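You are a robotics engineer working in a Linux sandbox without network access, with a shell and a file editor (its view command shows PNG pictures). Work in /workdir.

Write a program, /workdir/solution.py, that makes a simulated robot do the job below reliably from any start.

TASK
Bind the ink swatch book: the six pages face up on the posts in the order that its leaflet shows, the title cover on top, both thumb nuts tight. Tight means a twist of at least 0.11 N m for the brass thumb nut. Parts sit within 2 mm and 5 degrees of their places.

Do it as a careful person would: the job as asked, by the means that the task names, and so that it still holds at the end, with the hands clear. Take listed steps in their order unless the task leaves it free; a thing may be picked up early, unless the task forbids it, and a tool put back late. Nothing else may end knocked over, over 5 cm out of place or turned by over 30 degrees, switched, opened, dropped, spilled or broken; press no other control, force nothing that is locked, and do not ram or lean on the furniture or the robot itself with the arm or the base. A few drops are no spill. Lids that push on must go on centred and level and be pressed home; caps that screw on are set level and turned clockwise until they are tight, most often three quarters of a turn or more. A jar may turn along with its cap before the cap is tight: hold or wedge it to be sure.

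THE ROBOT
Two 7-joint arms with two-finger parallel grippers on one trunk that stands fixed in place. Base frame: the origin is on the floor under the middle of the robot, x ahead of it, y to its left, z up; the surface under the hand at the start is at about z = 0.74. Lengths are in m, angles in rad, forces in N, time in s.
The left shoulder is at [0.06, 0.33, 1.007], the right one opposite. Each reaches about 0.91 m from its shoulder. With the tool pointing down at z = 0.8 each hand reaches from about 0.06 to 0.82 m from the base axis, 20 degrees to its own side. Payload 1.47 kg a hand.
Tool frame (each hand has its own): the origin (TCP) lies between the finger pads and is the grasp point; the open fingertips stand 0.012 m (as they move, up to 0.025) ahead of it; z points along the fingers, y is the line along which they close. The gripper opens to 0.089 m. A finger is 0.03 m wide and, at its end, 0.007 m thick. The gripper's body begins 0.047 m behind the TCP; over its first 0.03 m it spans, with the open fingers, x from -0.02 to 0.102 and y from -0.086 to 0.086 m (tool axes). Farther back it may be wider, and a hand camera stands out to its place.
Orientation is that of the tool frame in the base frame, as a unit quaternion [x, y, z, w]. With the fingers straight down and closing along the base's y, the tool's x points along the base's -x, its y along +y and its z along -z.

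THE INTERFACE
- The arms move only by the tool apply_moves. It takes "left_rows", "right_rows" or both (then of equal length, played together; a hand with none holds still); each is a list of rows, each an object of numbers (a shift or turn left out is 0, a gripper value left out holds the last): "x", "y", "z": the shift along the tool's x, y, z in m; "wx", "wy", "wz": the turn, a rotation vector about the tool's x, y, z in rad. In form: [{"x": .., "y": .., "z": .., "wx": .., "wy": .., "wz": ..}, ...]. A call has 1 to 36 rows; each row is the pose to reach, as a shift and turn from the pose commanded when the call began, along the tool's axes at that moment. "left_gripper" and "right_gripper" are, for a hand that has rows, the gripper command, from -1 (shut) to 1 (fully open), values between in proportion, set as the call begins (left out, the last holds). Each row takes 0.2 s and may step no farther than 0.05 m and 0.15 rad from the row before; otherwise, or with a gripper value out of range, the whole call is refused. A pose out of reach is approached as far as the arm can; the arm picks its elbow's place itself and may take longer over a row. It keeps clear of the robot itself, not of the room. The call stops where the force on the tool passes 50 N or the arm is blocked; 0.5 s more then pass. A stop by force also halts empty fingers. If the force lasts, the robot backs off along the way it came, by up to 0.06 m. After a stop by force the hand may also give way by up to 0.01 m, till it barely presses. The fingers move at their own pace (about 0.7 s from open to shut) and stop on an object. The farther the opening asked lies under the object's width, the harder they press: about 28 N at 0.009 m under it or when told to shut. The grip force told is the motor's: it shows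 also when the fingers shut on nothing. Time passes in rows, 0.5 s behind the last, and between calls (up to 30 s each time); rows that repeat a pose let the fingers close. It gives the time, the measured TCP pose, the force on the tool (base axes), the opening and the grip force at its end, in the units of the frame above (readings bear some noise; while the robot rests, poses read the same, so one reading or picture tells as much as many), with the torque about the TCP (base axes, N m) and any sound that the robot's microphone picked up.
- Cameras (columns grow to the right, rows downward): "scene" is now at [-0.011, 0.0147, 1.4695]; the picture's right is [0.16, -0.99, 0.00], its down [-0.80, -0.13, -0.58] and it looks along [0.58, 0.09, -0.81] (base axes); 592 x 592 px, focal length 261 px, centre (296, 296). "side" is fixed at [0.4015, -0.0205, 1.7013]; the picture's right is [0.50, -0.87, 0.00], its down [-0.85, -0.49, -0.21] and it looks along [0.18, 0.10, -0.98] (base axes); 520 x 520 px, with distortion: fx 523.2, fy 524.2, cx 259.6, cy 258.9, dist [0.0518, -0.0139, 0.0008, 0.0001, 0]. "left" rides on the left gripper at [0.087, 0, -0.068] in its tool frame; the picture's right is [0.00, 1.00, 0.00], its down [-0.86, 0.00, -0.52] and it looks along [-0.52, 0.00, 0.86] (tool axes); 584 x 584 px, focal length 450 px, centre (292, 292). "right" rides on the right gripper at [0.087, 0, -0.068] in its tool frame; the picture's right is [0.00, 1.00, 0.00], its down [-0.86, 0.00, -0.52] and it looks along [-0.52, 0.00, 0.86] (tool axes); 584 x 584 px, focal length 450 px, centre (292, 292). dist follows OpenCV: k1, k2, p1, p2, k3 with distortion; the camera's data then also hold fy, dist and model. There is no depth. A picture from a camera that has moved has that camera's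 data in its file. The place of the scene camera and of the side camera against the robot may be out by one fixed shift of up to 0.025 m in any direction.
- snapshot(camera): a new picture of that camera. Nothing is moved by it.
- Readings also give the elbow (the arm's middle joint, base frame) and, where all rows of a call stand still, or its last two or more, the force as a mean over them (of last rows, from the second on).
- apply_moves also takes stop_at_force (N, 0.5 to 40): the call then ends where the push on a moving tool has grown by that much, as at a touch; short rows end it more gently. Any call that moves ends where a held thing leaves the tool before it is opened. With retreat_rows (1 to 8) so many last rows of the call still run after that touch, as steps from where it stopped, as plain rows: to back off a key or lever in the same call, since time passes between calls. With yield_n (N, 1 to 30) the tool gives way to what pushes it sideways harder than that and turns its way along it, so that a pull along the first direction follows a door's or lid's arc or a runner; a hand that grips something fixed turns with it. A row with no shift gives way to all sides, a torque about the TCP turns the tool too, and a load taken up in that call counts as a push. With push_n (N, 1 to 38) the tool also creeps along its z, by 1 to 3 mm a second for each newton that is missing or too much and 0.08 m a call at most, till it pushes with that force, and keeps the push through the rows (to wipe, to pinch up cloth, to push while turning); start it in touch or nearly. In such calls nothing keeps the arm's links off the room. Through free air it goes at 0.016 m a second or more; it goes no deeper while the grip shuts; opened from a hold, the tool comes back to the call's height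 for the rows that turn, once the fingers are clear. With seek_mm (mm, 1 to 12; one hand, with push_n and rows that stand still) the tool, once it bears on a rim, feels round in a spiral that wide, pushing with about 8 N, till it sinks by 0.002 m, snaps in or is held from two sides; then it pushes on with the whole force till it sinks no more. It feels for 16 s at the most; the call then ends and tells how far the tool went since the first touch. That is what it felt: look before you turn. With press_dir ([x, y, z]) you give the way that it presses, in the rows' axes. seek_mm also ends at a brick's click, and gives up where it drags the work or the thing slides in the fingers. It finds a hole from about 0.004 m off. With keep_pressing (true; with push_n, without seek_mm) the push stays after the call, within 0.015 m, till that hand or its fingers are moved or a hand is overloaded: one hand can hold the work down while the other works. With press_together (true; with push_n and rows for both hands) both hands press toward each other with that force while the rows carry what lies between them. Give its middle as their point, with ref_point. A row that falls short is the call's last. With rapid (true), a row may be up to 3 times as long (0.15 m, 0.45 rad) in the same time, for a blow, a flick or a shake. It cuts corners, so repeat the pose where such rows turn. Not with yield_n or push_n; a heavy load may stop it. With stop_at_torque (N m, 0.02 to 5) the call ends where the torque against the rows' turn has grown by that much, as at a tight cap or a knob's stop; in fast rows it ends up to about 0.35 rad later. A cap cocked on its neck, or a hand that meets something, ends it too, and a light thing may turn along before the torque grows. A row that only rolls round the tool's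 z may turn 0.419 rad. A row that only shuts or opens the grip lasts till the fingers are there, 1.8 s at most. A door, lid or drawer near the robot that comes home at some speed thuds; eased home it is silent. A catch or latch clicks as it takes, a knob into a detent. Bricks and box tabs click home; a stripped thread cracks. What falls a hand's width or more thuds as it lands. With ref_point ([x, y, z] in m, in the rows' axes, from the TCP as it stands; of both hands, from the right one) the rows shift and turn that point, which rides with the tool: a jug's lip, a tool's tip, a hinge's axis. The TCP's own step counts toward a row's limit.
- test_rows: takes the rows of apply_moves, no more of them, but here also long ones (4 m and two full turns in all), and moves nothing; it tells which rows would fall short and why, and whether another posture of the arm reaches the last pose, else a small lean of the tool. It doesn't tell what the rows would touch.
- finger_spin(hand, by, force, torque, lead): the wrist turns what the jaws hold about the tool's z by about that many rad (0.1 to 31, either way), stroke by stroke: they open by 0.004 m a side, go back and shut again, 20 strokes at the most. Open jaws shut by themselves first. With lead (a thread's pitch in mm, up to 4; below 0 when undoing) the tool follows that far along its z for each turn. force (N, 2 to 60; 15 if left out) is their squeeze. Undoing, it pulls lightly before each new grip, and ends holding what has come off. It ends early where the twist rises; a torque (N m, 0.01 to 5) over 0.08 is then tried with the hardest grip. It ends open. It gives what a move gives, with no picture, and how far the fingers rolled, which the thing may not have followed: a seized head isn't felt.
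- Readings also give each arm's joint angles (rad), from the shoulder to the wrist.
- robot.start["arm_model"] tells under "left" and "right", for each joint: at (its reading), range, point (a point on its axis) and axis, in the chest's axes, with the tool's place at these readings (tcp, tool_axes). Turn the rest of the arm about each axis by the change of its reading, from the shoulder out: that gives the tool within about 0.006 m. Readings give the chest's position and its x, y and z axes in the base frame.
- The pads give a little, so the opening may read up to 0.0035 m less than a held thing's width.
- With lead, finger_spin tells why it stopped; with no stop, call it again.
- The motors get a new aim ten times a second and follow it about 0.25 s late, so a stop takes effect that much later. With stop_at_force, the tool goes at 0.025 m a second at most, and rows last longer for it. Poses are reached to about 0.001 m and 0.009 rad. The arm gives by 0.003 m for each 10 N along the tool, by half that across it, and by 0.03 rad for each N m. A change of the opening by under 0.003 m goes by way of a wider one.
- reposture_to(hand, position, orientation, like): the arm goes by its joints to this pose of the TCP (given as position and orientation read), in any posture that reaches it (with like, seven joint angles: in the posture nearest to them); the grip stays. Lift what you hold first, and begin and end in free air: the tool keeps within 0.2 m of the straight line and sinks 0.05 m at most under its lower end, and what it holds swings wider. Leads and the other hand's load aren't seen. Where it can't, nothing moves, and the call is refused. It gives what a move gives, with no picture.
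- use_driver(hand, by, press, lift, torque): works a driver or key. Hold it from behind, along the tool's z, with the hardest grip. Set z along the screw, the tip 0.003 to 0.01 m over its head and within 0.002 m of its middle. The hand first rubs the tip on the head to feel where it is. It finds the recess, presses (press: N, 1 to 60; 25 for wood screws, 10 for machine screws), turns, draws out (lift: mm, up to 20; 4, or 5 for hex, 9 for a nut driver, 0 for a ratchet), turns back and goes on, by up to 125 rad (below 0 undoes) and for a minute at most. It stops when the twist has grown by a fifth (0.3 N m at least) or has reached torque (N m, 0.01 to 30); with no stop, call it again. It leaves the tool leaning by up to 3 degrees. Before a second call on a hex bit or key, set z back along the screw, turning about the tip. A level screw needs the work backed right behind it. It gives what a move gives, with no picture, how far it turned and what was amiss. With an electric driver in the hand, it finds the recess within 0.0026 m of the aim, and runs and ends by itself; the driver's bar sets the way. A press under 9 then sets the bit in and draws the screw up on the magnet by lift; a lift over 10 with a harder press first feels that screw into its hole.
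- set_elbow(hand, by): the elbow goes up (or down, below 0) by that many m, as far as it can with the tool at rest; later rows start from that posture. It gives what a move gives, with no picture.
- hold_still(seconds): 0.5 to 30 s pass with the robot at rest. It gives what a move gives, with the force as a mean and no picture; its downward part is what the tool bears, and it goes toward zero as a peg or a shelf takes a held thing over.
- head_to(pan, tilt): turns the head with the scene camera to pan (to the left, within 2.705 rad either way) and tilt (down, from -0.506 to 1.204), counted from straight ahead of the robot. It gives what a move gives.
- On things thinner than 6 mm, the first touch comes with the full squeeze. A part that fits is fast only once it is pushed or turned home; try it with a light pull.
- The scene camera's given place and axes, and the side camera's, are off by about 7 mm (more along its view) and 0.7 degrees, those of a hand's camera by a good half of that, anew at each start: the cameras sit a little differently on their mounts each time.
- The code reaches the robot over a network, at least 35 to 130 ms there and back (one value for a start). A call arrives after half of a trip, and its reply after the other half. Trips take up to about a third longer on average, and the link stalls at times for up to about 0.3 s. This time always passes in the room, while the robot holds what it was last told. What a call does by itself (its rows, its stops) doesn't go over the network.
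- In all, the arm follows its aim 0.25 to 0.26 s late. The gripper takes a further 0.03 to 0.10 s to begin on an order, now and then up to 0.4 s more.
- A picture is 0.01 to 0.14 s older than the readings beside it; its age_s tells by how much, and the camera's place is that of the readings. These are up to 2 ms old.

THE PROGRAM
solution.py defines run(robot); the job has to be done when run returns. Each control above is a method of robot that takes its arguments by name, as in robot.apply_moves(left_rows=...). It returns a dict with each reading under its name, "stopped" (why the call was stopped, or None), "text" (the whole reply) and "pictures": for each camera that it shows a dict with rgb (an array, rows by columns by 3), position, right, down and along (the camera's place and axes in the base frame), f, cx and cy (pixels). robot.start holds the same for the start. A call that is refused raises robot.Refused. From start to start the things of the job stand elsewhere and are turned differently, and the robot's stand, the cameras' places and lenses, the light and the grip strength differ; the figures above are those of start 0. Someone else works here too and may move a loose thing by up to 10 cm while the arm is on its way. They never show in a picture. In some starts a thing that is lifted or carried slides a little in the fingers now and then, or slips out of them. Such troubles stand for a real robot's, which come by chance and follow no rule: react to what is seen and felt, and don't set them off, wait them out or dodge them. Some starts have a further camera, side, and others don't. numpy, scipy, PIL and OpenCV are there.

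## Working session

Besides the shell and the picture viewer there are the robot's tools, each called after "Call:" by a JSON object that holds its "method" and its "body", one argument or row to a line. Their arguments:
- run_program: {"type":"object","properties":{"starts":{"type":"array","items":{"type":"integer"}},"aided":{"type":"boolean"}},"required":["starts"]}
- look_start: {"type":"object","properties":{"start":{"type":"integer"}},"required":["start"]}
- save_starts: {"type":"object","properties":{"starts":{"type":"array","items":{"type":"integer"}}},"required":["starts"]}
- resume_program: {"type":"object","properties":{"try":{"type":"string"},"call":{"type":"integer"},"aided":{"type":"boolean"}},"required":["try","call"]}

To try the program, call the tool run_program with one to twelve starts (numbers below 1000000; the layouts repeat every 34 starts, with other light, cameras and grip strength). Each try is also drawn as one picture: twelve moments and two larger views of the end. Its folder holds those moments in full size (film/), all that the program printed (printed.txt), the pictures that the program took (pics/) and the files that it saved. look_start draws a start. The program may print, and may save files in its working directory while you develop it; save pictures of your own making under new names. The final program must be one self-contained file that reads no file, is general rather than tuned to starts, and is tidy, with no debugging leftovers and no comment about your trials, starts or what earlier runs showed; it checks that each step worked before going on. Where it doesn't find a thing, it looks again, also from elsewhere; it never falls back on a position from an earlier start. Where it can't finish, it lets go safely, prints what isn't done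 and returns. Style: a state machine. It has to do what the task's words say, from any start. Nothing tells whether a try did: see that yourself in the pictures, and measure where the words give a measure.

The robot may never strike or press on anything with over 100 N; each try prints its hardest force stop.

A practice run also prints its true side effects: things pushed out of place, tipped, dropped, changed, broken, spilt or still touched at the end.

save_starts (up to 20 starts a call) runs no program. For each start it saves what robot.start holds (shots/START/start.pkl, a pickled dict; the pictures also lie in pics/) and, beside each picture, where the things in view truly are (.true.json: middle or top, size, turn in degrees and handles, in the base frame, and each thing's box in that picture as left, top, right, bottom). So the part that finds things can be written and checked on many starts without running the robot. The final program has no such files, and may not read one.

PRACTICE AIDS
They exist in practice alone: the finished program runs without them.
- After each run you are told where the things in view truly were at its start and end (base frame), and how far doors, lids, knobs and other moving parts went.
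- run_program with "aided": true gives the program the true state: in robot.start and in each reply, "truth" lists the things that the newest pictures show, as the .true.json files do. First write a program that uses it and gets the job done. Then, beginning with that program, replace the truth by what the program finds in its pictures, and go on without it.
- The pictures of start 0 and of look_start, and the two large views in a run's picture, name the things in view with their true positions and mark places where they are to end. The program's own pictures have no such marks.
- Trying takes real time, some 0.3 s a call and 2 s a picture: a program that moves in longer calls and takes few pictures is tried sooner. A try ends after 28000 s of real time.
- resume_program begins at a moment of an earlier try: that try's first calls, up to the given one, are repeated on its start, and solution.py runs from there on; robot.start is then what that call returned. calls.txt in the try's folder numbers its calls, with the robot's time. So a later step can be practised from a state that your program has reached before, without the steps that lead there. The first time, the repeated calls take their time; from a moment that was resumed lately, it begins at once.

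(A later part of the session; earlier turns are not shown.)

```bash
cd /workdir; cat src/f_plan.py
```

```text
# ---------------------------------------------------------------- the scene
ELBOW_ROOM = BOARD_SIZE[0] / 2 + 0.11      # how far to the side of the board's middle a wrist or an elbow may go


class Scene:
    """Where everything is, as far as it is known."""

    def __init__(self):
        self.cover = None
        self.board = None
        self.leaflet_foot = 0.0
        self.risers = []
        self.sheets = {}                   # the loose ones, by name
        self.bound = []                    # the names of those on the posts
        self.nuts = []                     # the loose ones
        self.on_post = [None, None]        # the nut that sits on each post

    def set_cover(self, cover):
        self.cover = cover
        self.board = level(cover.pose.place([0, BOARD_OFFSET, -COVER_SIZE[2]]), cover.pose.yaw)

    def place_risers(self):
        """Put a riser under each sheet that lies level at a riser's height."""
        top = self.board.p[2] + RISER_SIZE[2]
        self.risers = [level([*sheet.pose.p[:2], top], sheet.pose.yaw) for sheet in self.sheets.values()
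                       if abs(sheet.pose.p[2] - sheet.size[2] - top) < 0.005 and sheet.pose.tilt < 5 * DEG]

    def threaded(self, sheet):
        """Whether the posts are in both holes of a sheet, if only with their tips."""
        off = sheet.pose.place(HOLES) - [self.post(0), self.post(1)]
        return np.linalg.norm(off[:, :2], axis=1).max() < HOLE_RADIUS and off[:, 2].max() < 0.004

    def post_under(self, nut):
        """The index of the post that a nut sits on, or None."""
        return next((index for index in (0, 1) if np.linalg.norm((nut.pose.p - self.post(index))[:2]) < 0.006
                     and (self.on_post[index] or slope(nut.axis) < 12 * DEG)), None)

    @property
    def stack(self):
        return sum(sheet_size(name)[2] for name in self.bound)

    @property
    def post_top(self):
        return self.cover.pose.p[2] + POST_HEIGHT

    def post(self, index):
        return self.cover.pose.place(HOLES[index] + UP * POST_HEIGHT)

    def seat(self, name):
        """Where this sheet belongs if it is the next one on the stack."""
        return self.cover.pose.raised(self.stack + sheet_size(name)[2])

    def leaflet(self, lean):
        """A plane through the leaflet's foot, leaning back by that much: x to the right, y up along it."""
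        return self.board @ Pose([0, self.leaflet_foot, -BOARD_SIZE[2]], turn([math.pi / 2 - lean, 0, 0]))

    def solids(self):
        """Everything that stands on the table: its owner, the middle of its top, its length and its width."""
        yield "board", self.board, BOARD_SIZE
        yield "leaflet", self.leaflet(LEAFLET_LEAN - 5 * DEG) @ Pose([0, 0.17, 0]), (1.0, 0.34)
        yield "nest", self.cover.pose, np.add(COVER_SIZE, 2 * NEST_WALL)
        yield "stack", self.cover.pose.raised(self.stack), sheet_size(self.bound[-1]) if self.bound else COVER_SIZE
        for riser in self.risers:
            yield "riser", riser, RISER_SIZE
        for sheet in self.sheets.values():
            yield sheet.name, sheet.pose, sheet.size
        for index, nut in enumerate(self.on_post):
            yield index, level(self.post(index)), (2 * POST_RADIUS,) * 2
            if nut:
                yield index, level(nut.pose.p + UP * NUT_DISC / 2), (2 * NUT_RADIUS,) * 2
        for nut in self.nuts:
            yield nut, level(nut.pose.p + UP * NUT_RADIUS), (2.2 * NUT_RADIUS,) * 2

    def heights(self, points, without=None):
        """How far each point is above what lies under it."""
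        heights = points[..., 2] - self.board.p[2] + BOARD_SIZE[2]
        for owner, top, size in self.solids():
            if owner != without:
                local = top.local(points)
                over = (np.abs(local[..., 0]) < size[0] / 2 + 0.001) & (np.abs(local[..., 1]) < size[1] / 2 + 0.001)
                heights = np.where(over, np.minimum(heights, local[..., 2]), heights)
        return heights

    def room(self, pose, openings, without=None):
        """How far a hand could sink from this pose before it meets something; its body keeps a margin."""
        fingers = np.vstack([finger_points(opening) for opening in openings])
        heights = self.heights(pose.place(np.vstack([fingers, BODY_POINTS])), without)
        return min(heights[:len(fingers)].min(), heights[len(fingers):].min() - 0.006)

    def effort(self, hand, pose):
        """How hard it is for the arm to take this pose: infinite if it can't, or if it would stick out past the work."""
        wrist = self.board.local(pose.p - hand.kinematics.wrist_back * pose.R[:, 2])
        joints = hand.kinematics.solve(pose) if abs(wrist[0]) < ELBOW_ROOM else None
        if joints is None:
            return math.inf
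        shoulder, elbow = np.abs(self.board.local(hand.kinematics.forward(joints)[1][[0, 3]])[:, 0])
        lean_back = max(0.0, -joints[1])
        if elbow + 0.2 * lean_back > max(shoulder, ELBOW_ROOM):
            return math.inf
        other = hand.other.parking
        if min(np.linalg.norm((point - other.p)[:2]) for point in (pose.p, self.board.place(wrist))) < 0.22:
            return math.inf
        return hand.kinematics.strain(joints) + 2 * lean_back

    def free_spots(self, radius):
        """Level places with nothing else within the radius."""
        spots = self.board.place(grid(np.arange(-0.3, 0.301, 0.03), np.arange(-0.26, 0.1, 0.02), [0]))
        around = np.vstack([np.zeros(3), *(radius * part * ring(16) for part in (0.35, 0.7, 1))])
        heights = self.heights(spots[:, None] + around)
        flat = np.ptp(heights, axis=1) < 0.0005
        return spots[flat] - np.outer(heights[flat, 0], UP)


# ---------------------------------------------------------------- choosing grasps
GRIP_DEPTH = 0.0065                        # how far the fingertips reach below a sheet where there is room
FINGER_GAP = 0.0012                        # the least room left under the fingertips
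SPIN_DEPTH = 0.0048                        # how far they reach below the middle of a nut that they turn
STROKE = 2.1                               # how far they turn it with one grip
TRAVEL_GAP = 0.012
NUT_OPENING = 2 * NUT_RADIUS + 0.010
Grasp = collections.namedtuple("Grasp", "hand pose width opening touch then")
Push = collections.namedtuple("Push", "hand pose shift touch")


def cheapest(options, assess):
    """Of (cost, ...) options the result with the least cost in all; assess gives an option's further cost and result."""
    best, result = math.inf, None
    for cost, *option in sorted(options, key=lambda option: option[0]):
        if cost >= best:
            break
        further, outcome = assess(*option)
        if cost + further < best:
            best, result = cost + further, outcome
    return result


def times_tried(pose, tried):
    return sum(np.linalg.norm(pose.p - other.p) < 0.012 for other in tried)


def pad_middle(pitch, height, opening):
    """The middle of the line in which a level plane, this high over the finger's lowest point, cuts its pad."""
    tip, x = tip_reach(opening), np.linspace(-FINGER_WIDTH / 2, FINGER_WIDTH / 2, 31)
    z = tip + (FINGER_WIDTH / 2 * abs(math.sin(pitch)) - x * math.sin(pitch) - height) / math.cos(pitch)
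    return np.array([x[z <= tip].mean(), 0, z[z <= tip].mean()])


def threading_pose(scene, hand, name, grip, width):
    """The tool pose in which to let go of a sheet held as grip (its pose in the tool frame), and its cost."""
    best = math.inf, None
    for lean in (0, -4, 4, -8, 8):
        hinge = Pose(HOLES.mean(axis=0))
        pose = scene.seat(name) @ hinge @ Pose(np.zeros(3), turn([lean * DEG, 0, 0])) @ hinge.inverse() @ grip.inverse()
        lift = max(0.0008 + 0.045 * abs(math.sin(lean * DEG)), FINGER_GAP - scene.room(pose, (width, width + 0.012)))
        if POST_HEIGHT - scene.stack - lift > 0.003:
            cost = scene.effort(hand, pose.raised(lift)) + 0.25 * abs(lean)
            best = min(best, (cost, pose.raised(lift)), key=lambda item: item[0])
        if best[0] < 1:
            break
    return best


def plan_sheet_grasp(scene, sheet, hands, failed, daring, near=None):
    """A grasp across the sheet from which it can go onto the posts, or else at least be moved (then is None).

    Where there is no room under the sheet's edges, the fingers touch the ground before they close.
    Only a daring grasp does so askew or at a sloping sheet, or takes a sheet by its very end.
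    """
    pose = sheet.pose if sheet.pose.tilt > 2.5 * DEG else level(sheet.pose.p, sheet.pose.yaw)
    sag = abs(pose.R[2, 1])
    steep = sag > (0.34 if daring else 0.17)
    unrolled = swing(pose.R[:, 1], unit(np.cross(UP, pose.R[:, 0]))) @ pose.R
    frames = [pose] + [Pose(pose.p - UP * sag * sheet.size[1] / 2, unrolled)] * int(sag > 0.04 and not steep)
    skews = (0, -8, 8) + (-16, 16, -22, 22) * int(not steep)
    shifts = (0, -0.012, 0.012, -0.024, 0.024, -0.034, 0.034) + (-0.043, 0.043) * daring

    def assess(hand, frame, side, pitch, skew, shift, play):
        R = downward(side + skew, pitch)
        if near and np.linalg.norm(turn_vector(near.R.T @ frame.R @ R)) > 0.1:
            return math.inf, None
        width = sheet.size[1] * (frame.R[:, 1] @ pose.R[:, 1])
        opening = width / math.cos(skew) + FINGER_WIDTH * abs(math.tan(skew)) + 2 * play
        middle = pad_middle(pitch, GRIP_DEPTH + sheet.size[2] / 2, width)
        tool = frame @ Pose(np.array([shift, 0, -sheet.size[2] / 2]) - R @ middle, R)
        room = scene.room(tool, (width, opening), sheet.name)
        depth = GRIP_DEPTH + min(0, room - FINGER_GAP)
        touch = depth < 0.0008
        if depth < (0.0015 if steep or (abs(skew) > 10 * DEG and not daring) else -0.002):
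            return math.inf, None
        if touch and scene.room(tool, (opening,), sheet.name) - room > tip_reach(width) - tip_reach(opening) + 0.0015:
            return math.inf, None
        tool = tool.raised(-room if touch else GRIP_DEPTH - depth)
        cost = scene.effort(hand, tool) + 1 - depth / GRIP_DEPTH + touch * (0.7 + 3 * abs(pitch))
        if cost == math.inf:
            return cost, None
        cost += times_tried(tool, failed)
        further, then = max((threading_pose(scene, hand, sheet.name, tool.inverse() @ pose @ level([0, 0, 0], squared), width)
                             for squared in {0.0, skew}), key=lambda item: item[0])
        return cost + min(further, 4), Grasp(hand, tool, width, opening, touch, then)

    options = [(0.012 * abs(pitch) * (1 + (pitch > 0)) + 0.1 * abs(skew) + 14 * abs(shift) + 0.3 * (play < 0.005),
                hand, frame, side, pitch * DEG, skew * DEG, shift, play)
               for hand, frame, side, pitch, skew, shift, play in itertools.product(
                   hands, frames, (0, math.pi), (0, -10, -20, -30, -40, 10, 20), skews, shifts, (0.006, 0.003))]
    return cheapest(options, assess)


def push_costs(scene, sheet, shifts, flat):
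    """For shifts along a line, by which the sheet would come to lie as flat so shifted: how bad each one is.

    What counts are steps up on the way, and bumps at the end under the sheet and where the fingers could grasp it.
    """
    x, y = np.array(sheet.size[:2]) / 2 - 0.002

    def patch(pose, x, y, along=0.0):
        return pose.place(grid(along + np.linspace(-x, x, 25), np.linspace(-y, y, 14), [-sheet.size[2]]))

    def ground(points):
        return points[:, 2] - scene.heights(shifts[:, None] + points, sheet.name)

    underside = patch(sheet.pose, x, y)
    below = ground(underside)
    forward = underside @ unit(shifts[0])
    ahead = below[:, forward > forward.max() - 0.008].max(axis=1)
    steps = np.maximum(ahead - np.minimum.accumulate(ahead), (below - underside[:, 2]).max(axis=1) - 0.002)
    floor = ground(patch(flat, 0.012, 0.003)).min(axis=1)
    beside = np.min([ground(patch(flat, 0.6 * FINGER_WIDTH, y + 0.02, along)).max(axis=1) + 0.1 * abs(along)
                     for along in (0, -0.024, 0.024)], axis=0)
    bumps = maximum_filter1d(np.maximum(beside, ground(patch(flat, x, y)).max(axis=1)) - floor, 4, mode="constant", cval=1.0)
    return 300 * np.maximum.accumulate(steps) + 150 * bumps + 5 * np.linalg.norm(shifts, axis=1)


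def plan_push(scene, sheet, hands, failed):
    """How the back of the shut fingers can push a sheet by an edge to a better place; None if they can't."""
    def assess(hand, R, point, way, length):
        height, overhang = scene.heights(point, sheet.name), -(R[:, 2] @ way)
        behind = 0.004 + 0.005 * (height > 0.011) + height * overhang
        front = [pad_middle(math.asin(-R[2, 0]), 0.002, 0)[0], FINGER_THICKNESS * np.sign(R[:, 1] @ way), tip_reach(0)]
        tool, shift = Pose(point - way * behind - R @ front, R), way * (behind + length)
        rooms = [scene.room(tool.shifted(way * gone), (0.0,), sheet.name) for gone in np.arange(0, behind + length + 0.004, 0.004)]
        touch = min(rooms) < sheet.size[2] + 0.003
        if touch and (min(rooms) < sheet.size[2] - 0.0015 or rooms[0] > min(rooms) + 0.001):
            return math.inf, None
        tool = tool.raised(FINGER_GAP * (not touch) - min(rooms))
        cost = max(scene.effort(hand, tool), scene.effort(hand, tool.shifted(shift))) + 1.5 * times_tried(tool, failed)
        return cost, Push(hand, tool, shift, touch)

    options, lengths = [], np.arange(0.001, 0.115, 0.003)
    for axis, sign in itertools.product((0, 1), (1, -1)):
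        half, along = sheet.size[axis] / 2, sheet.pose.R[:, 1 - axis]
        edge = sheet.pose.p + sign * half * sheet.pose.R[:, axis]
        way = unit(np.cross(UP, along))
        way *= np.sign(way @ (sheet.pose.p - edge))
        costs = push_costs(scene, sheet, np.outer(lengths, way), level(edge + half * way, sheet.pose.yaw))
        for k, (rank, hand), side, pitch, roll, aside in itertools.product(
                np.argsort(costs)[:3], enumerate(hands), (90, 270), (0, -10, -20), (0, 15, 30), (0, -0.01, 0.01)):
            R = turn(np.cross(UP, way) * roll * DEG) @ downward(math.atan2(way[1], way[0]) + side * DEG, pitch * DEG)
            cost = costs[k] + 0.1 * rank + 0.04 * abs(pitch) + 0.02 * abs(roll - max(0, sheet.pose.tilt / DEG - 25)) + 30 * abs(aside)
            options.append((cost, hand, R, edge + aside * along, way, lengths[k]))
    return cheapest(options, assess)


def nut_height(tilt):
    """How high the middle of a nut's disc is when it touches a level surface at this tilt."""
    down, out = math.cos(tilt), math.sin(tilt)
    return max(NUT_FOOT * down + NUT_SOLIDS[1][0] * out, NUT_DISC / 2 * abs(down) + NUT_RADIUS * out)


def upright_pitch(axis):
    """The tool's pitch at which this axis, given in the tool frame, points up."""
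    return math.atan2(-axis[0], -axis[2])


def nut_on_post_pose(scene, hand, index, grip, room=FINGER_GAP):
    """The tool pose that has a nut held as grip upright on a post's tip, and its cost."""
    pitch = upright_pitch(grip.R[:, 2])
    best = math.inf, None
    for yaw in np.arange(0, 360, 15) * DEG:
        R = downward(yaw, pitch)
        R = swing(R @ grip.R[:, 2], UP) @ R
        pose = Pose(scene.post(index) + UP * NUT_FOOT - R @ grip.p, R)
        if scene.room(pose.raised(-NUT_SLIDE), (2 * NUT_RADIUS, NUT_OPENING), index) > room:
            cost = scene.effort(hand, pose) + 0.08 * np.linalg.norm(turn_vector(hand.pose.R.T @ R))
            best = min(best, (cost, pose), key=lambda item: item[0])
    return best


def nut_rest_pose(scene, hand, grip, pitch):
    """The tool pose of that pitch that sets a nut held as grip down on a free spot, and its cost."""
    def assess(spot, R):
        pose = Pose(spot + UP * nut_height(slope(R @ grip.R[:, 2])) - R @ grip.p, R)
        lack = 0.0005 - scene.room(pose, (2 * NUT_RADIUS, NUT_OPENING))
        if lack > 0.002:
            return math.inf, None
        pose = pose.raised(max(lack, 0))
        cost = scene.effort(hand, pose)
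        return cost, (cost, pose)

    easy = hand.kinematics.shoulder[:2] * [1, 0.5] + [0.46, 0]
    spots = sorted(scene.free_spots(0.04), key=lambda spot: np.linalg.norm(spot[:2] - easy))[:60:5]
    options = [(2 * np.linalg.norm(spot[:2] - easy), spot, downward(yaw * DEG, pitch))
               for spot in spots for yaw in range(0, 360, 30)]
    return cheapest(options, assess) or (math.inf, None)


def plan_nut_grasp(scene, nut, hands, index, failed=(), near=None):
    """A grasp on the rim. If the nut can't go onto the post from it, then is the pitch at which to set it down:
    near enough to upright to settle so, or else on its rim."""
    tilt = slope(nut.axis)
    axis = UP if tilt < 9 * DEG else -UP if tilt > 171 * DEG else nut.axis
    yaws = np.arange(0, 360, 15) * DEG if abs(axis[2]) == 1 else math.atan2(axis[1], axis[0]) + np.array([0, math.pi])
    tip = tip_reach(2 * NUT_RADIUS)
    rests, posts = {}, {}

    def outcomes(held, x, depth):
        """The ways to go on with the nut's axis as held, by their costs: None for the post, or a pitch."""
        upright = upright_pitch(held)

        def hang(pitch):
            return FINGER_WIDTH / 2 * abs(math.sin(pitch)) - x * math.sin(pitch) + depth * math.cos(pitch)
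        if -50 * DEG < upright < 22 * DEG and hang(upright) < NUT_FOOT + 0.003:
            yield 0.5 * abs(upright), None
        for pitch in np.arange(-70, 31, 5) * DEG:
            left = slope(downward(0, pitch) @ held)
            if hang(pitch) < nut_height(left) - 0.0005:
                if left < 27 * DEG:
                    yield 2 + 0.5 * abs(pitch) + 2 * left, pitch
                elif tilt > 115 * DEG and 55 * DEG < left < 106 * DEG:
                    yield 2 + 0.5 * abs(pitch) + 3 * max(0, left - math.pi / 2), pitch

    def assess(hand, R, point, then):
        tool = Pose(nut.pose.p - R @ point, R)
        if scene.room(tool, (2 * NUT_RADIUS, NUT_OPENING), nut) < 0.0009:
            return math.inf, None
        cost = scene.effort(hand, tool) + 0.05 * np.linalg.norm(turn_vector(hand.pose.R.T @ R))
        if cost == math.inf:
            return cost, None
        cost += 0.5 * sum(np.linalg.norm(turn_vector(other.R.T @ R)) < 0.4 for other in failed)
        grip = Pose(point, R.T @ upright_along(axis))
        key = hand, round(math.atan2(grip.R[0, 2], grip.R[2, 2]), 2) if then is None else then
        if then is None and key not in posts:
            posts[key] = nut_on_post_pose(scene, hand, index, grip)[0]
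        if then is not None and key not in rests:
            rests[key] = nut_rest_pose(scene, hand, grip, then)[0]
        return cost + (posts if then is None else rests)[key], Grasp(hand, tool, 2 * NUT_RADIUS, NUT_OPENING, False, then)

    options, ways = [], {}
    for yaw, pitch in itertools.product(yaws, np.arange(-70, 31, 5) * DEG):
        R = downward(yaw, pitch)
        if near and np.linalg.norm(turn_vector(near.R.T @ R)) > 0.15:
            continue
        held = R.T @ axis
        key = round(math.atan2(held[0], held[2]), 2)
        if key not in ways:
            ways[key] = []
            for x, depth in itertools.product((0, -4, 4, -7, 7, -10, 10, -12, 12, -13), (1.5, 2, 3, 4, 5, 6, 8)):
                point = np.array([x / 1000, 0, tip - depth / 1000])
                line = point + np.outer(np.linspace(-0.005, 0.005, 11), held)
                inset = np.minimum(FINGER_WIDTH / 2 - np.abs(line[:, 0]), tip - line[:, 2])
                hold = np.clip(inset / 0.002 + 0.5, 0, 1).mean()
                onward = sorted(outcomes(held, x / 1000, depth / 1000), key=lambda way: way[0])
                ways[key] += [(cost + 3 * (1 - hold) + 0.01 * abs(x) + 0.08 * max(0, abs(x) - 8) + 0.1 * max(0, 4 - depth), point, then)
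                              for cost, then in onward[:2] if hold > 0.6]
        options += [(cost + 0.5 * abs(pitch), hand, R, point, then) for cost, point, then in ways[key] for hand in hands]
    return cheapest(options, assess)


def round_nut(middle, R, angle=0.0):
    """The tool pose with these axes, swung about the vertical by the angle, that has the fingers round an upright nut."""
    depth = SPIN_DEPTH - FINGER_WIDTH / 2 * abs(R[2, 0])
    R = turn(UP * angle) @ R
    return Pose(middle - R[:, 2] * (tip_reach(2 * NUT_RADIUS) - depth), R)


def plan_turning(scene, hands, middle):
    """A hand and its axes in the middle of a stroke that turns a nut: upright if an arm gets there so. Else None."""
    def assess(hand, lean):
        R = downward(hand.kinematics.azimuth(Pose(middle, downward(0))) + math.pi, -lean)
        return max(scene.effort(hand, round_nut(middle, R, angle)) for angle in (-STROKE / 2, 0, STROKE / 2)), (hand, R)

    return cheapest([(0.5 * rank + (lean > 0) + 0.05 * lean, hand, lean * DEG)
                     for (rank, hand), lean in itertools.product(enumerate(hands), (0, 6, 9, 12, 15))], assess)


def sheet_rest_pose(scene, hand, name, grip, width):
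    """The tool pose in which to lay a sheet held as grip on an empty riser, or else on a free spot; None if there is none."""
    size = sheet_size(name)
    underside = grid(np.linspace(-0.55, 0.55, 9) * size[0], np.linspace(-0.55, 0.55, 5) * size[1], [-size[2]])

    def assess(place):
        pose = place @ grip.inverse()
        if scene.heights(place.place(underside)).min() < -0.001:
            return math.inf, None
        lift = max(0.001, FINGER_GAP - scene.room(pose, (width, width + 0.012)))
        return scene.effort(hand, pose.raised(lift)) + 100 * lift, pose.raised(lift)

    places = [(0, riser) for riser in scene.risers] + [(1, level(spot, scene.board.yaw)) for spot in scene.free_spots(0.065)[::3]]
    return cheapest([(cost + 2 * np.linalg.norm(place.p - scene.cover.pose.p), place @ level(UP * size[2], yaw))
                     for cost, place in places for yaw in (0, math.pi)], assess)


def viewpoint(scene, hands, target, distance, yaw, pitch):
    """A hand and a tool pose, near this yaw and pitch, whose camera looks at the target; None if there is none."""
    def assess(hand, pose):
        if scene.room(pose, (MAX_OPENING, hand.opening)) < 0.012:
            return math.inf, None
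        return scene.effort(hand, pose), (hand, pose)

    return cheapest([(0.6 * rank + 0.02 * abs(more_yaw) + 0.03 * abs(more_pitch) + 0.03 * abs(roll), hand,
                      aim(target, distance, downward(yaw + more_yaw * DEG, pitch + more_pitch * DEG, roll * DEG)))
                     for (rank, hand), more_yaw, more_pitch, roll in itertools.product(
                         enumerate(hands), (0, 20, -20, 40, -40), (0, -15, 15, -30), (0, 15, -15, 30, -30))], assess)


def route(scene, hand, goal, openings, load):
    """Corners of a way to the goal that passes over everything, also with a load (points in the tool frame)."""
    start = hand.pose
    if np.linalg.norm(goal.p[:2] - start.p[:2]) < 0.008 and np.linalg.norm(turn_vector(start.R.T @ goal.R)) < 0.1:
        return [goal]
    points = np.vstack([finger_points(opening) for opening in openings] + [BODY_POINTS, load])
    hang = max(-(points @ pose.R[2]).min() for pose in [start] + hand.between(start, goal, 1.0))
    height = scene.post_top + NUT_FOOT * any(scene.on_post) + TRAVEL_GAP + hang
    best = -math.inf, None
    for back, higher in itertools.product((0, 0.05, 0.1, 0.15), (0, 0.04)):
        corners = [Pose([*pose.p[:2], max(pose.p[2], height + higher)], pose.R) for pose in (start, goal)]
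        if back:
            corners[1:1] = [corner.shifted(-back * scene.board.R[:, 1]) for corner in corners]
        poses = [pose for a, b in zip(corners, corners[1:]) for pose in hand.between(a, b, 0.03)]
        room = min(scene.heights(pose.place(points)).min() for pose in poses)
        best = max(best, (room, corners), key=lambda item: item[0])
        if room > 0.8 * TRAVEL_GAP:
            break
    corners = best[1] + [goal]
    return [b for a, b in zip([start] + corners, corners) if gap(a, b) > 0.002] or [goal]
```

```bash
cd /workdir; cat src/h_binder.py
```

```text
# ---------------------------------------------------------------- the job
State = enum.Enum("State", "STAND_BY SURVEY READ_LEAFLET CALIBRATE_HAND CHOOSE "
                           "FIND_SHEET PICK_SHEET PUSH_SHEET THREAD_SHEET LAY_SHEET_DOWN CHECK_SHEET PRESS_SHEET "
                           "FIND_NUT PICK_NUT LAY_NUT_DOWN SET_NUT SPIN_NUT TIGHTEN INSPECT RECOVER GIVE_UP CLEAR")
MOST_TRIES = 14                            # of one state for one part
HOVER = 0.035
TOUCH = 3.5                                # N, the push at which a careful move ends
THREADING_ASIDE = np.vstack([np.zeros((3, 3)), 0.0009 * ring(4), 0.0017 * ring(4)])     # where to aim, try by try
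SQUEEZE = 0.012                            # how much less than a thing's width the fingers are told to close to


class Binder(Worker):
    """The state machine. Each state is the method of its name, and returns the state that follows."""

    def __init__(self, robot):
        super().__init__(robot)
        self.order = None                  # the names of the sheets, from the bottom up
        self.calibrated = []
        self.seated = [False, False]       # for each post, whether its nut has been run down
        self.tight = [False, False]
        self.job = None                    # the name of the sheet, or the index of the post, that is being worked on
        self.nut = None                    # the loose nut that is meant for that post
        self.grip = None                   # the pose of the held thing in the tool frame
        self.width = None
        self.rest_pitch = None             # the tool's pitch at which the held nut is to be laid down
        self.posts_seen_by = None
        self.failed = []                   # tool poses of grasps that did not hold
        self.pushed = []                   # tool poses from which the sheet has been pushed
        self.tries = collections.Counter()         # of each state for each job
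        self.lately = collections.Counter()        # of each state since the part was chosen or last picked up
        self.trouble = None

    def run(self):
        state = State.STAND_BY
        while state:
            state = self.step(state)

    def step(self, state):
        self.tries[state, self.job] += 1
        self.lately[state] += 1
        if self.tries[state, self.job] > MOST_TRIES * (3 if state in (State.CHOOSE, State.RECOVER) else 1):
            self.trouble = f"{state.name} was tried too often" + (f" (last: {self.trouble})" if self.trouble else "")
            state = State.GIVE_UP
        try:
            return getattr(self, state.name.lower())()
        except Exception as trouble:       # a Trouble, a refused call or a failed fit: the hand is made safe alike
            self.trouble = trouble
            return {State.GIVE_UP: State.CLEAR, State.CLEAR: None}.get(state, State.RECOVER)

    def start_afresh(self):
        self.failed, self.pushed = [], []
        self.lately.clear()

    # ------------------------------------------------------------ getting to know the table
    def stand_by(self):
        for hand, spot in zip(self.rig.hands, OVERVIEW_SPOTS):
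            hand.reposture(overview_pose(*spot))
        return State.SURVEY

    def survey(self):
        scene, views, covers = self.scene, [], []
        for view in self.overviews():
            views.append(view)
            sheets = self.sheets_in(view)
            scene.sheets.update(sheets)
            if sheets:
                covers += filter(None, [find_cover(view, level(view.on_level(view.centre, cover_level(sheets))), 0.75)])
            if len(views) > 1 and covers and len(scene.sheets) > len(INKS):
                break
        if not covers or len(scene.sheets) < 3:
            raise Trouble("the kit is not to be seen")
        scene.set_cover(max(covers, key=lambda cover: cover.support))
        scene.leaflet_foot = leaflet_foot(views, scene.board)
        for hand in self.hands:
            hand.parking.p[1] = scene.board.p[1] + hand.side * (BOARD_SIZE[0] / 2 + 0.05)
        for view in views:
            self.note_nuts(view)
        return State.CHOOSE

    def read_leaflet(self):
        plane = self.scene.leaflet(LEAFLET_LEAN) @ Pose([0, 0.18, 0])
        for yaw, hand in itertools.product((30, 50, 15), self.hands):
            pose = aim(plane.place([0, 0.045, 0]), 0.58, downward(hand.side * yaw * DEG, 15 * DEG, hand.side * 30 * DEG))
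            if self.scene.effort(hand, pose) < math.inf:
                self.use(hand)
                self.go(pose, MAX_OPENING)
                inks = read_leaflet(hand.look(), plane)
                if inks:
                    self.order = inks + [TITLE]
                    return State.CHOOSE
        raise Trouble("the leaflet can't be read")

    def calibrate_hand(self):
        scene = self.scene
        self.use(next(hand for hand in self.hands if hand not in self.calibrated))
        sheets = self.calibrate()
        cover = sheets and self.measure_cover(level([*scene.cover.pose.p[:2], cover_level(sheets)], scene.cover.pose.yaw), ON_A_LEVEL)
        if not cover:
            raise Trouble("the camera can't be calibrated")
        shift = scene.cover.pose.p - cover.pose.p if self.calibrated else np.zeros(3)
        if not self.calibrated:
            scene.set_cover(cover)
        self.hand.shift_frame(shift)
        for name, sheet in sheets.items():
            scene.sheets[name] = Sheet(name, sheet.pose.shifted(shift))
        self.calibrated.append(self.hand)
        scene.place_risers()
        return State.CHOOSE

    def choose(self):
        scene = self.scene
        self.start_afresh()
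        if self.order is None:
            return State.READ_LEAFLET
        if len(self.calibrated) < len(self.hands):
            return State.CALIBRATE_HAND
        if len(scene.bound) < len(self.order):
            self.job = self.order[len(scene.bound)]
            return State.PICK_SHEET if self.job in scene.sheets else State.FIND_SHEET
        if not all(self.seated):
            self.job = self.seated.index(False)
            return State.SPIN_NUT if scene.on_post[self.job] else State.FIND_NUT
        if not all(self.tight):
            self.job = self.tight.index(False)
            return State.TIGHTEN
        return State.INSPECT

    # ------------------------------------------------------------ the sheets
    def find_sheet(self):
        scene = self.scene
        last = scene.sheets.pop(self.job, None)
        near = (last or scene.cover).pose.p
        angles = [(180, -25), (90, -25), (270, -25)]
        for view in itertools.chain(self.looks_at(near, 0.27, angles[:1]), self.looks_at(near, 0.22, angles[1:]), self.overviews(near)):
            scene.sheets.update(self.sheets_in(view, self.job))
            if self.job in scene.sheets:
                return State.CHECK_SHEET if scene.threaded(scene.sheets[self.job]) else State.PICK_SHEET
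        raise Trouble(f"the {self.job} sheet is not to be seen")

    def pick_sheet(self):
        scene, name = self.scene, self.job
        daring = self.lately[State.PUSH_SHEET] > 2
        grasp = plan_sheet_grasp(scene, scene.sheets[name], self.hands, self.failed, daring)
        if grasp is None or len(self.failed) > 1:
            self.trouble = f"the {name} sheet can't be grasped where it lies"
            return State.PUSH_SHEET if self.lately[State.FIND_SHEET] else State.FIND_SHEET
        self.use(grasp.hand)
        hand = self.hand
        self.go(grasp.pose.raised(HOVER), grasp.opening)
        view = hand.look()
        sheet = refit_sheet(name, scene.sheets[name].pose, [view])
        if sheet is None or sheet.read_name(view) not in (name, None):
            return State.FIND_SHEET
        scene.sheets[name] = sheet
        first, grasp = grasp, plan_sheet_grasp(scene, sheet, [hand], self.failed, daring, grasp.pose)
        if grasp is None or gap(grasp.pose, first.pose) > 0.02:
            return State.PICK_SHEET
        if not self.close_on(grasp):
            return State.FIND_SHEET
        self.grip = hand.pose.inverse() @ scene.sheets.pop(name).pose
        self.failed.append(grasp.pose)
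        hand.travel(hand.pose.raised(0.03))
        self.see_held_sheet()
        self.start_afresh()
        return State.THREAD_SHEET

    def push_sheet(self):
        """Push a sheet that has fallen badly to where it can be grasped."""
        self.failed = []
        push = plan_push(self.scene, self.scene.sheets[self.job], self.hands, self.pushed)
        if push is None:
            return State.FIND_SHEET
        self.pushed.append(push.pose)
        self.use(push.hand)
        hand = self.hand
        self.go(push.pose.raised(HOVER), 0.0)
        hand.lower(push.pose.raised(-0.003 * push.touch), TOUCH, 0.008)
        if hand.pose.p[2] < push.pose.p[2] + 0.002:
            start = hand.pose
            hand.move(start.shifted(push.shift), step=0.004, stop_at_force=2 * TOUCH)
            hand.move(hand.pose.shifted(0.4 * (start.p - hand.pose.p)), step=0.004, stop_at_force=2 * TOUCH)
        hand.travel(hand.pose.raised(HOVER))
        return State.FIND_SHEET

    def close_on(self, grasp):
        """Go down to a grasp and close the fingers. Returns whether they hold a thing of the right width."""
        hand = self.hand
        hand.travel(grasp.pose.raised(HOVER / 2), opening=grasp.opening if abs(grasp.opening - hand.opening) > 0.003 else None)
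        hand.lower(grasp.pose.raised(-0.006 * grasp.touch), TOUCH, 0.008)
        if hand.pose.p[2] < grasp.pose.p[2] + 0.004:
            hand.set_opening(grasp.width - SQUEEZE)
            if hand.holds(grasp.width):
                self.width = grasp.width
                return True
            hand.set_opening(grasp.opening)
        self.failed.append(grasp.pose)
        hand.travel(hand.pose.raised(HOVER))
        return False

    def see_held_sheet(self):
        """Take a picture and bring the grip up to date. Returns the sheet's pose."""
        view = self.hand.look()
        guesses = [view.tool @ self.grip @ level([x, 0, 0], yaw) for x in (0, -0.01, 0.01) for yaw in (0, -0.2, 0.2, -0.35, 0.35)]
        fits = (refit_sheet(self.job, guess, [view], 0.3) for guess in guesses)
        sheet = next(filter(None, fits), None) if self.hand.holds(self.width) else None
        if sheet is None:
            raise Trouble(f"the {self.job} sheet is not seen in the hand")
        self.grip = view.tool.inverse() @ sheet.pose
        return sheet.pose

    def sheet_load(self):
        x, y, z = sheet_size(self.job)
        return self.grip.place(grid(np.linspace(-x / 2, x / 2, 5), [-y / 2, y / 2], [-z]))

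    def thread_sheet(self):
        scene, hand, name = self.scene, self.hand, self.job
        holes = HOLES - UP * sheet_size(name)[2]
        posts = np.array([scene.post(0), scene.post(1)])
        aside = THREADING_ASIDE[(self.lately[State.THREAD_SHEET] - 1) % len(THREADING_ASIDE)]
        for over in (TRAVEL_GAP, 0.003, 0.003, 0.003, 0.003):
            seat = threading_pose(scene, hand, name, self.grip, self.width)[1]
            if seat is None:
                return State.LAY_SHEET_DOWN
            above = seat.raised(scene.post_top + over - (seat @ self.grip).place(holes)[:, 2].min())
            self.go(above.shifted(aside), load=self.sheet_load())
            miss = self.see_held_sheet().place(holes) - posts - aside
            if over < TRAVEL_GAP and np.linalg.norm(miss[:, :2], axis=1).max() < 0.0008:
                break
        seat = threading_pose(scene, hand, name, self.grip, self.width)[1] or seat
        stopped = hand.lower(seat.shifted(aside), TOUCH, 0.02)
        if not hand.holds(self.width):
            raise Trouble(stopped)
        if stopped and (hand.pose @ self.grip).place(holes)[:, 2].max() > scene.post_top - 0.003:
            hand.travel(hand.pose.raised(TRAVEL_GAP))
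            self.see_held_sheet()
            return State.THREAD_SHEET
        self.let_go()
        return State.CHECK_SHEET

    def let_go(self):
        """Open the fingers, note where the held thing now is, and rise."""
        hand = self.hand
        self.note_held_thing()
        hand.set_opening(self.width + SQUEEZE)
        hand.travel(hand.pose.raised(HOVER))

    def note_held_thing(self):
        """Hand the held thing back to the scene, at the place under the hand."""
        pose, self.grip = self.hand.pose @ self.grip, None
        if self.job in self.order:
            self.scene.sheets[self.job] = Sheet(self.job, pose.raised(sheet_size(self.job)[2] - self.scene.heights(pose.p)))
        else:
            self.nut = Nut(pose.raised(NUT_FOOT - self.scene.heights(pose.p)))
            self.scene.nuts.append(self.nut)

    def lay_sheet_down(self):
        pose = sheet_rest_pose(self.scene, self.hand, self.job, self.grip, self.width)
        if pose is None:
            pose = self.hand.pose.raised(-self.scene.heights(self.hand.pose.place(self.sheet_load())).min())
        self.go(pose.raised(0.015), load=self.sheet_load())
        self.hand.lower(pose, TOUCH)
        self.let_go()
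        return State.FIND_SHEET

    def check_sheet(self):
        """Make sure that the right sheet lies flat on the stack, with the posts through its holes."""
        scene, name = self.scene, self.job
        seat, presses = scene.seat(name), self.lately[State.PRESS_SHEET]
        here = [self.hand.look()] if np.linalg.norm(self.hand.pose.p - seat.p) < 0.09 else []
        views = itertools.chain(here, self.looks_at(seat.p, 0.17, [(90, -10), (270, -10)]))
        fits = ((refit_sheet(name, guess, [view]), view) for view in views for guess in (seat, scene.sheets[name].pose))
        sheet = next((sheet for sheet, view in fits if sheet and sheet.support > CLEARLY_SEEN and sheet.read_name(view) in (name, None)), None)
        if sheet is None or not scene.threaded(sheet):
            return State.FIND_SHEET
        scene.sheets[name] = sheet
        high = (sheet.pose.place(HOLES) - seat.place(HOLES))[:, 2].max()
        if high > (0.005 if presses else 0.0022) or sheet.pose.tilt > 2.5 * DEG:
            return State.PRESS_SHEET if presses < 2 + self.lately[State.PUSH_SHEET] else State.PICK_SHEET
        scene.bound.append(scene.sheets.pop(name).name)
        return State.CHOOSE

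    def press_sheet(self):
        """Push a sheet that hangs on the posts down with the shut fingers, between the posts."""
        scene = self.scene
        spot = scene.seat(self.job).place(HOLES.mean(axis=0) * 0.8)
        options = [(0.6 * rank + abs(pitch) / 20, hand, downward(scene.cover.pose.yaw + yaw * DEG, pitch * DEG))
                   for (rank, hand), yaw, pitch in itertools.product(enumerate(self.hands), (90, 270), (0, -10, -20))]

        def assess(hand, R):
            pose = Pose(spot - R[:, 2] * tip_reach(0), R)
            return scene.effort(hand, pose), (hand, pose)
        hand, pose = cheapest(options, assess)
        self.use(hand)
        self.go(pose.raised(POST_HEIGHT + 0.005), 0.0)
        hand.lower(pose.raised(-0.002), 6)
        hand.travel(pose.raised(POST_HEIGHT + 0.07))
        return State.CHECK_SHEET

    # ------------------------------------------------------------ the nuts
    def find_nut(self):
        scene = self.scene
        searches = itertools.chain(self.looks_at(self.nut.pose.p, 0.3, [(180, -25)]) if self.nut else [],
                                   self.overviews(self.nut and self.nut.pose.p))
        while True:
            for guess in sorted(scene.nuts, key=lambda nut: (nut is not self.nut, np.linalg.norm(nut.pose.p - scene.post(self.job)))):
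                nut = self.measure_loose_nut(guess.pose.p)
                scene.nuts.remove(guess)
                post = nut and scene.post_under(nut)
                if post is not None:
                    scene.on_post[post], self.nut = scene.on_post[post] or nut, None
                    return State.CHOOSE
                if nut:
                    scene.nuts.append(nut)
                    self.nut = nut
                    return State.PICK_NUT
                if guess is self.nut:
                    break
            view = next(searches, None)
            if view is None:
                raise Trouble("no loose nut is to be seen")
            self.note_nuts(view)

    def pick_nut(self):
        scene, nut = self.scene, self.nut
        grasp = plan_nut_grasp(scene, nut, self.hands, self.job, self.failed)
        if grasp is None:
            self.trouble = "a nut can't be grasped where it lies"
            return State.FIND_NUT
        self.use(grasp.hand)
        hand = self.hand
        if self.tries[State.PICK_NUT, self.job] == 1 or self.posts_seen_by is not hand:
            scene.set_cover(self.measure_cover(scene.cover.pose, (0.0003, 0.0003, 0.0001, 1e-4, 1e-4, 0.01)) or scene.cover)
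            self.posts_seen_by = hand
        self.go(grasp.pose.raised(HOVER), grasp.opening)
        seen = best_nut([nut.pose], [hand.look()], (0.005, 0.005, 0.00003, 0.002, 0.002, 0.002))
        if seen.support < 0.5 / (1 + len(self.failed)):
            self.failed.append(grasp.pose)
            return State.FIND_NUT
        if not self.close_on(grasp._replace(pose=grasp.pose.shifted(seen.pose.p - nut.pose.p))):
            return State.FIND_NUT
        view = hand.look()
        held = best_nut([seen.pose], [view], (0.002, 0.002, 0.00003, 0.002, 0.002, 0.002))
        self.grip = view.tool.inverse() @ (held if held.support > 0.5 else seen).pose
        self.rest_pitch = grasp.then
        scene.nuts.remove(nut)
        hand.travel(hand.pose.raised(0.03))
        self.lately.clear()
        return State.SET_NUT if grasp.then is None else State.LAY_NUT_DOWN

    def see_held_nut(self):
        """Take a picture and bring the grip up to date. Returns the nut's pose."""
        view = self.hand.look()
        last = view.tool @ self.grip
        nut = best_nut([last], [view], (0.0002, 0.0002, 0.0002, 0.002, 0.002, 0.002))
        if nut.support < 0.55 or np.linalg.norm(nut.pose.p - last.p) > 0.0008:
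            starts = [last.shifted(view.tool.R[:, 0] * x - UP * z) for x in (-0.003, 0, 0.003) for z in (0, 0.002, 0.004)]
            nut = best_nut(starts, [view], (0.0002, 0.0002, 0.002, 0.02, 0.02, 0.02), last)
            self.grip = view.tool.inverse() @ nut.pose
        if nut.support < 0.4 or not self.hand.holds(self.width):
            self.grip = view.tool.inverse() @ last
            raise Trouble("the nut is not seen in the hand")
        return view.tool @ self.grip

    def nut_load(self):
        return self.grip.p + 1.1 * NUT_RADIUS * np.vstack([np.eye(3), -np.eye(3)])

    def lay_nut_down(self):
        upright = np.clip(upright_pitch(self.grip.R[:, 2]), -60 * DEG, 20 * DEG)
        pose = nut_rest_pose(self.scene, self.hand, self.grip, upright if self.rest_pitch is None else self.rest_pitch)[1]
        if pose is None:
            pose = self.hand.pose.raised(-self.scene.heights(self.hand.pose.place(self.nut_load())).min())
        self.go(pose.raised(0.015), load=self.nut_load())
        self.hand.lower(pose.raised(-0.003), TOUCH, 0.012)
        self.let_go()
        return State.FIND_NUT

    def set_nut(self):
        scene, hand, index = self.scene, self.hand, self.job
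        tip = scene.post(index)
        pose = nut_on_post_pose(scene, hand, index, self.grip, -0.2 * NUT_SLIDE)[1]
        if pose is None:
            return State.LAY_NUT_DOWN
        for over in (TRAVEL_GAP, 0.003, 0.003, 0.003, 0.003):
            R = swing(pose.R @ self.grip.R[:, 2], UP) @ pose.R
            pose = Pose(tip + UP * NUT_FOOT - R @ self.grip.p, R)
            self.go(pose.raised(over), load=self.nut_load())
            miss = self.see_held_nut().place(-UP * NUT_FOOT) - tip
            if over < TRAVEL_GAP and np.linalg.norm(miss[:2]) < 0.0007:
                break

        def sunk():
            return tip[2] + NUT_FOOT - (hand.pose @ self.grip).p[2]
        hand.lower(pose.raised(-NUT_SLIDE - 0.002), TOUCH, 0.02)
        if sunk() < 0.6 * NUT_SLIDE:
            hand.play([hand.pose] * 3, push_n=8, seek_mm=3, press_dir=(-hand.pose.R[2]).tolist())
        self.see_held_nut()
        if sunk() < 0.6 * NUT_SLIDE:
            hand.travel(hand.pose.raised(TRAVEL_GAP))
            return State.SET_NUT
        self.let_go()
        scene.nuts.remove(self.nut)
        scene.on_post[index] = Nut(Pose(tip + UP * (NUT_FOOT - NUT_SLIDE)))
        return State.SPIN_NUT

    def reach_round_nut(self):
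        """Put the open fingers round the nut on the post. Returns the tool's axes, or None if no nut is there."""
        scene, index = self.scene, self.job
        plan = plan_turning(scene, self.hands, scene.on_post[index].pose.p)
        if plan is None:
            raise Trouble("a post is out of reach")
        hand, R = plan
        self.use(hand)
        self.go(round_nut(scene.on_post[index].pose.p, R).raised(0.02), NUT_OPENING)
        self.nut, scene.on_post[index] = scene.on_post[index], self.nut_on_post(index, [hand.look()])
        if scene.on_post[index] is None:
            self.seated[index] = False
            scene.nuts.append(self.nut)
            return None
        self.nut = None
        if hand.lower(round_nut(scene.on_post[index].pose.p, R), 4):
            raise Trouble("the fingers don't get round a nut")
        return R

    def turn_by_strokes(self, R, strokes):
        """Turn the nut with the whole arm, pressing lightly. Returns why the turning was stopped, or None."""
        hand, middle = self.hand, self.scene.on_post[self.job].pose.p

        def arc(start, end):
            return [round_nut(middle, R, angle) for angle in np.linspace(start, end, math.ceil(abs(end - start) / 0.13) + 1)[1:]]
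        for stroke in range(strokes):
            if hand.play(arc(-STROKE / 2 if stroke else 0, STROKE / 2)):
                raise Trouble("the fingers don't get round a nut")
            hand.set_opening(2 * NUT_RADIUS - SQUEEZE)
            if not hand.holds(2 * NUT_RADIUS):
                raise Trouble("the fingers don't hold the nut")
            stopped = hand.play(arc(STROKE / 2, -STROKE / 2), stop_at_torque=NUT_TORQUE, push_n=3, press_dir=(-hand.pose.R[2]).tolist())
            hand.set_opening(NUT_OPENING)
            if stopped:
                return stopped
            middle = middle - UP * STROKE / (2 * math.pi) * THREAD_PITCH_MM / 1000
        return None

    def spin_nut(self):
        """Run the nut down: with the wrist alone if the hand can stand upright over it."""
        R, hand = self.reach_round_nut(), self.hand
        if R is None:
            return State.FIND_NUT
        if slope(-R[:, 2]) < DEG:
            stopped = hand.act("finger_spin", hand=hand.name, by=31.0, force=15, torque=NUT_TORQUE, lead=THREAD_PITCH_MM)["stopped"]
        else:
            stopped = self.turn_by_strokes(R, 6)
        self.seated[self.job] = "torque" in (stopped or "")
        hand.travel(hand.pose.raised(0.02))
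        return State.CHOOSE

    def tighten(self):
        """With both nuts run down, turn this one till the twist at the wrist says that it is tight."""
        R, hand = self.reach_round_nut(), self.hand
        if R is None:
            return State.FIND_NUT
        self.tight[self.job] = "torque" in (self.turn_by_strokes(R, 6) or "")
        hand.travel(hand.pose.raised(0.02))
        return State.CHOOSE

    # ------------------------------------------------------------ the end
    def inspect(self):
        """Make sure that both nuts sit right down on the title cover."""
        scene = self.scene
        top = scene.cover.pose.raised(scene.stack).p
        views = list(self.looks_at(top, 0.19, [(90, 0), (180, 0), (270, 0)]))
        for index in (0, 1):
            nut = self.nut_on_post(index, views)
            if nut is None or nut.pose.p[2] > top[2] + NUT_FOOT + 0.002:
                self.seated[index] = self.tight[index] = False
        return State.CLEAR if all(self.tight) else State.CHOOSE

    def recover(self):
        """Get the hand free, and go on from what it still holds."""
        hand = self.hand
        if self.grip is not None and not hand.holds(self.width):
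            self.note_held_thing()
        if self.grip is None and hand.read("grip_force") > 5:
            hand.set_opening(hand.opening + SQUEEZE)
        height = hand.parking.p[2] - hand.pose.p[2]
        if height > 0:
            hand.move(hand.pose.raised(height if isinstance(self.trouble, Stuck) else min(height, 0.03)))
        if isinstance(self.trouble, Stuck):
            hand.reposture(hand.parking)
        if self.scene.cover is None:
            return State.STAND_BY
        if self.grip is not None and self.job in self.order:
            return State.THREAD_SHEET if self.lately[State.RECOVER] < 3 else State.LAY_SHEET_DOWN
        if self.grip is not None:
            return State.SET_NUT if self.lately[State.RECOVER] < 3 and self.rest_pitch is None else State.LAY_NUT_DOWN
        if self.order and self.job in self.order[len(self.scene.bound):]:
            return State.FIND_SHEET
        return State.CHOOSE

    def give_up(self):
        sheets = [name for name in self.order or (*INKS, TITLE) if name not in self.scene.bound]
        print(f"Not done ({self.trouble}). Sheets not bound: {', '.join(sheets) or 'none'}. Nuts not tight: {self.tight.count(False)}.")
        if self.grip is not None and self.job in self.order:
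            self.lay_sheet_down()
        elif self.grip is not None:
            self.lay_nut_down()
        return State.CLEAR

    def clear(self):
        if self.hand.read("grip_force") > 5:
            self.hand.set_opening(self.hand.opening + SQUEEZE)
        for hand in self.hands:
            self.park(hand)


def run(robot):
    Binder(robot).run()
```

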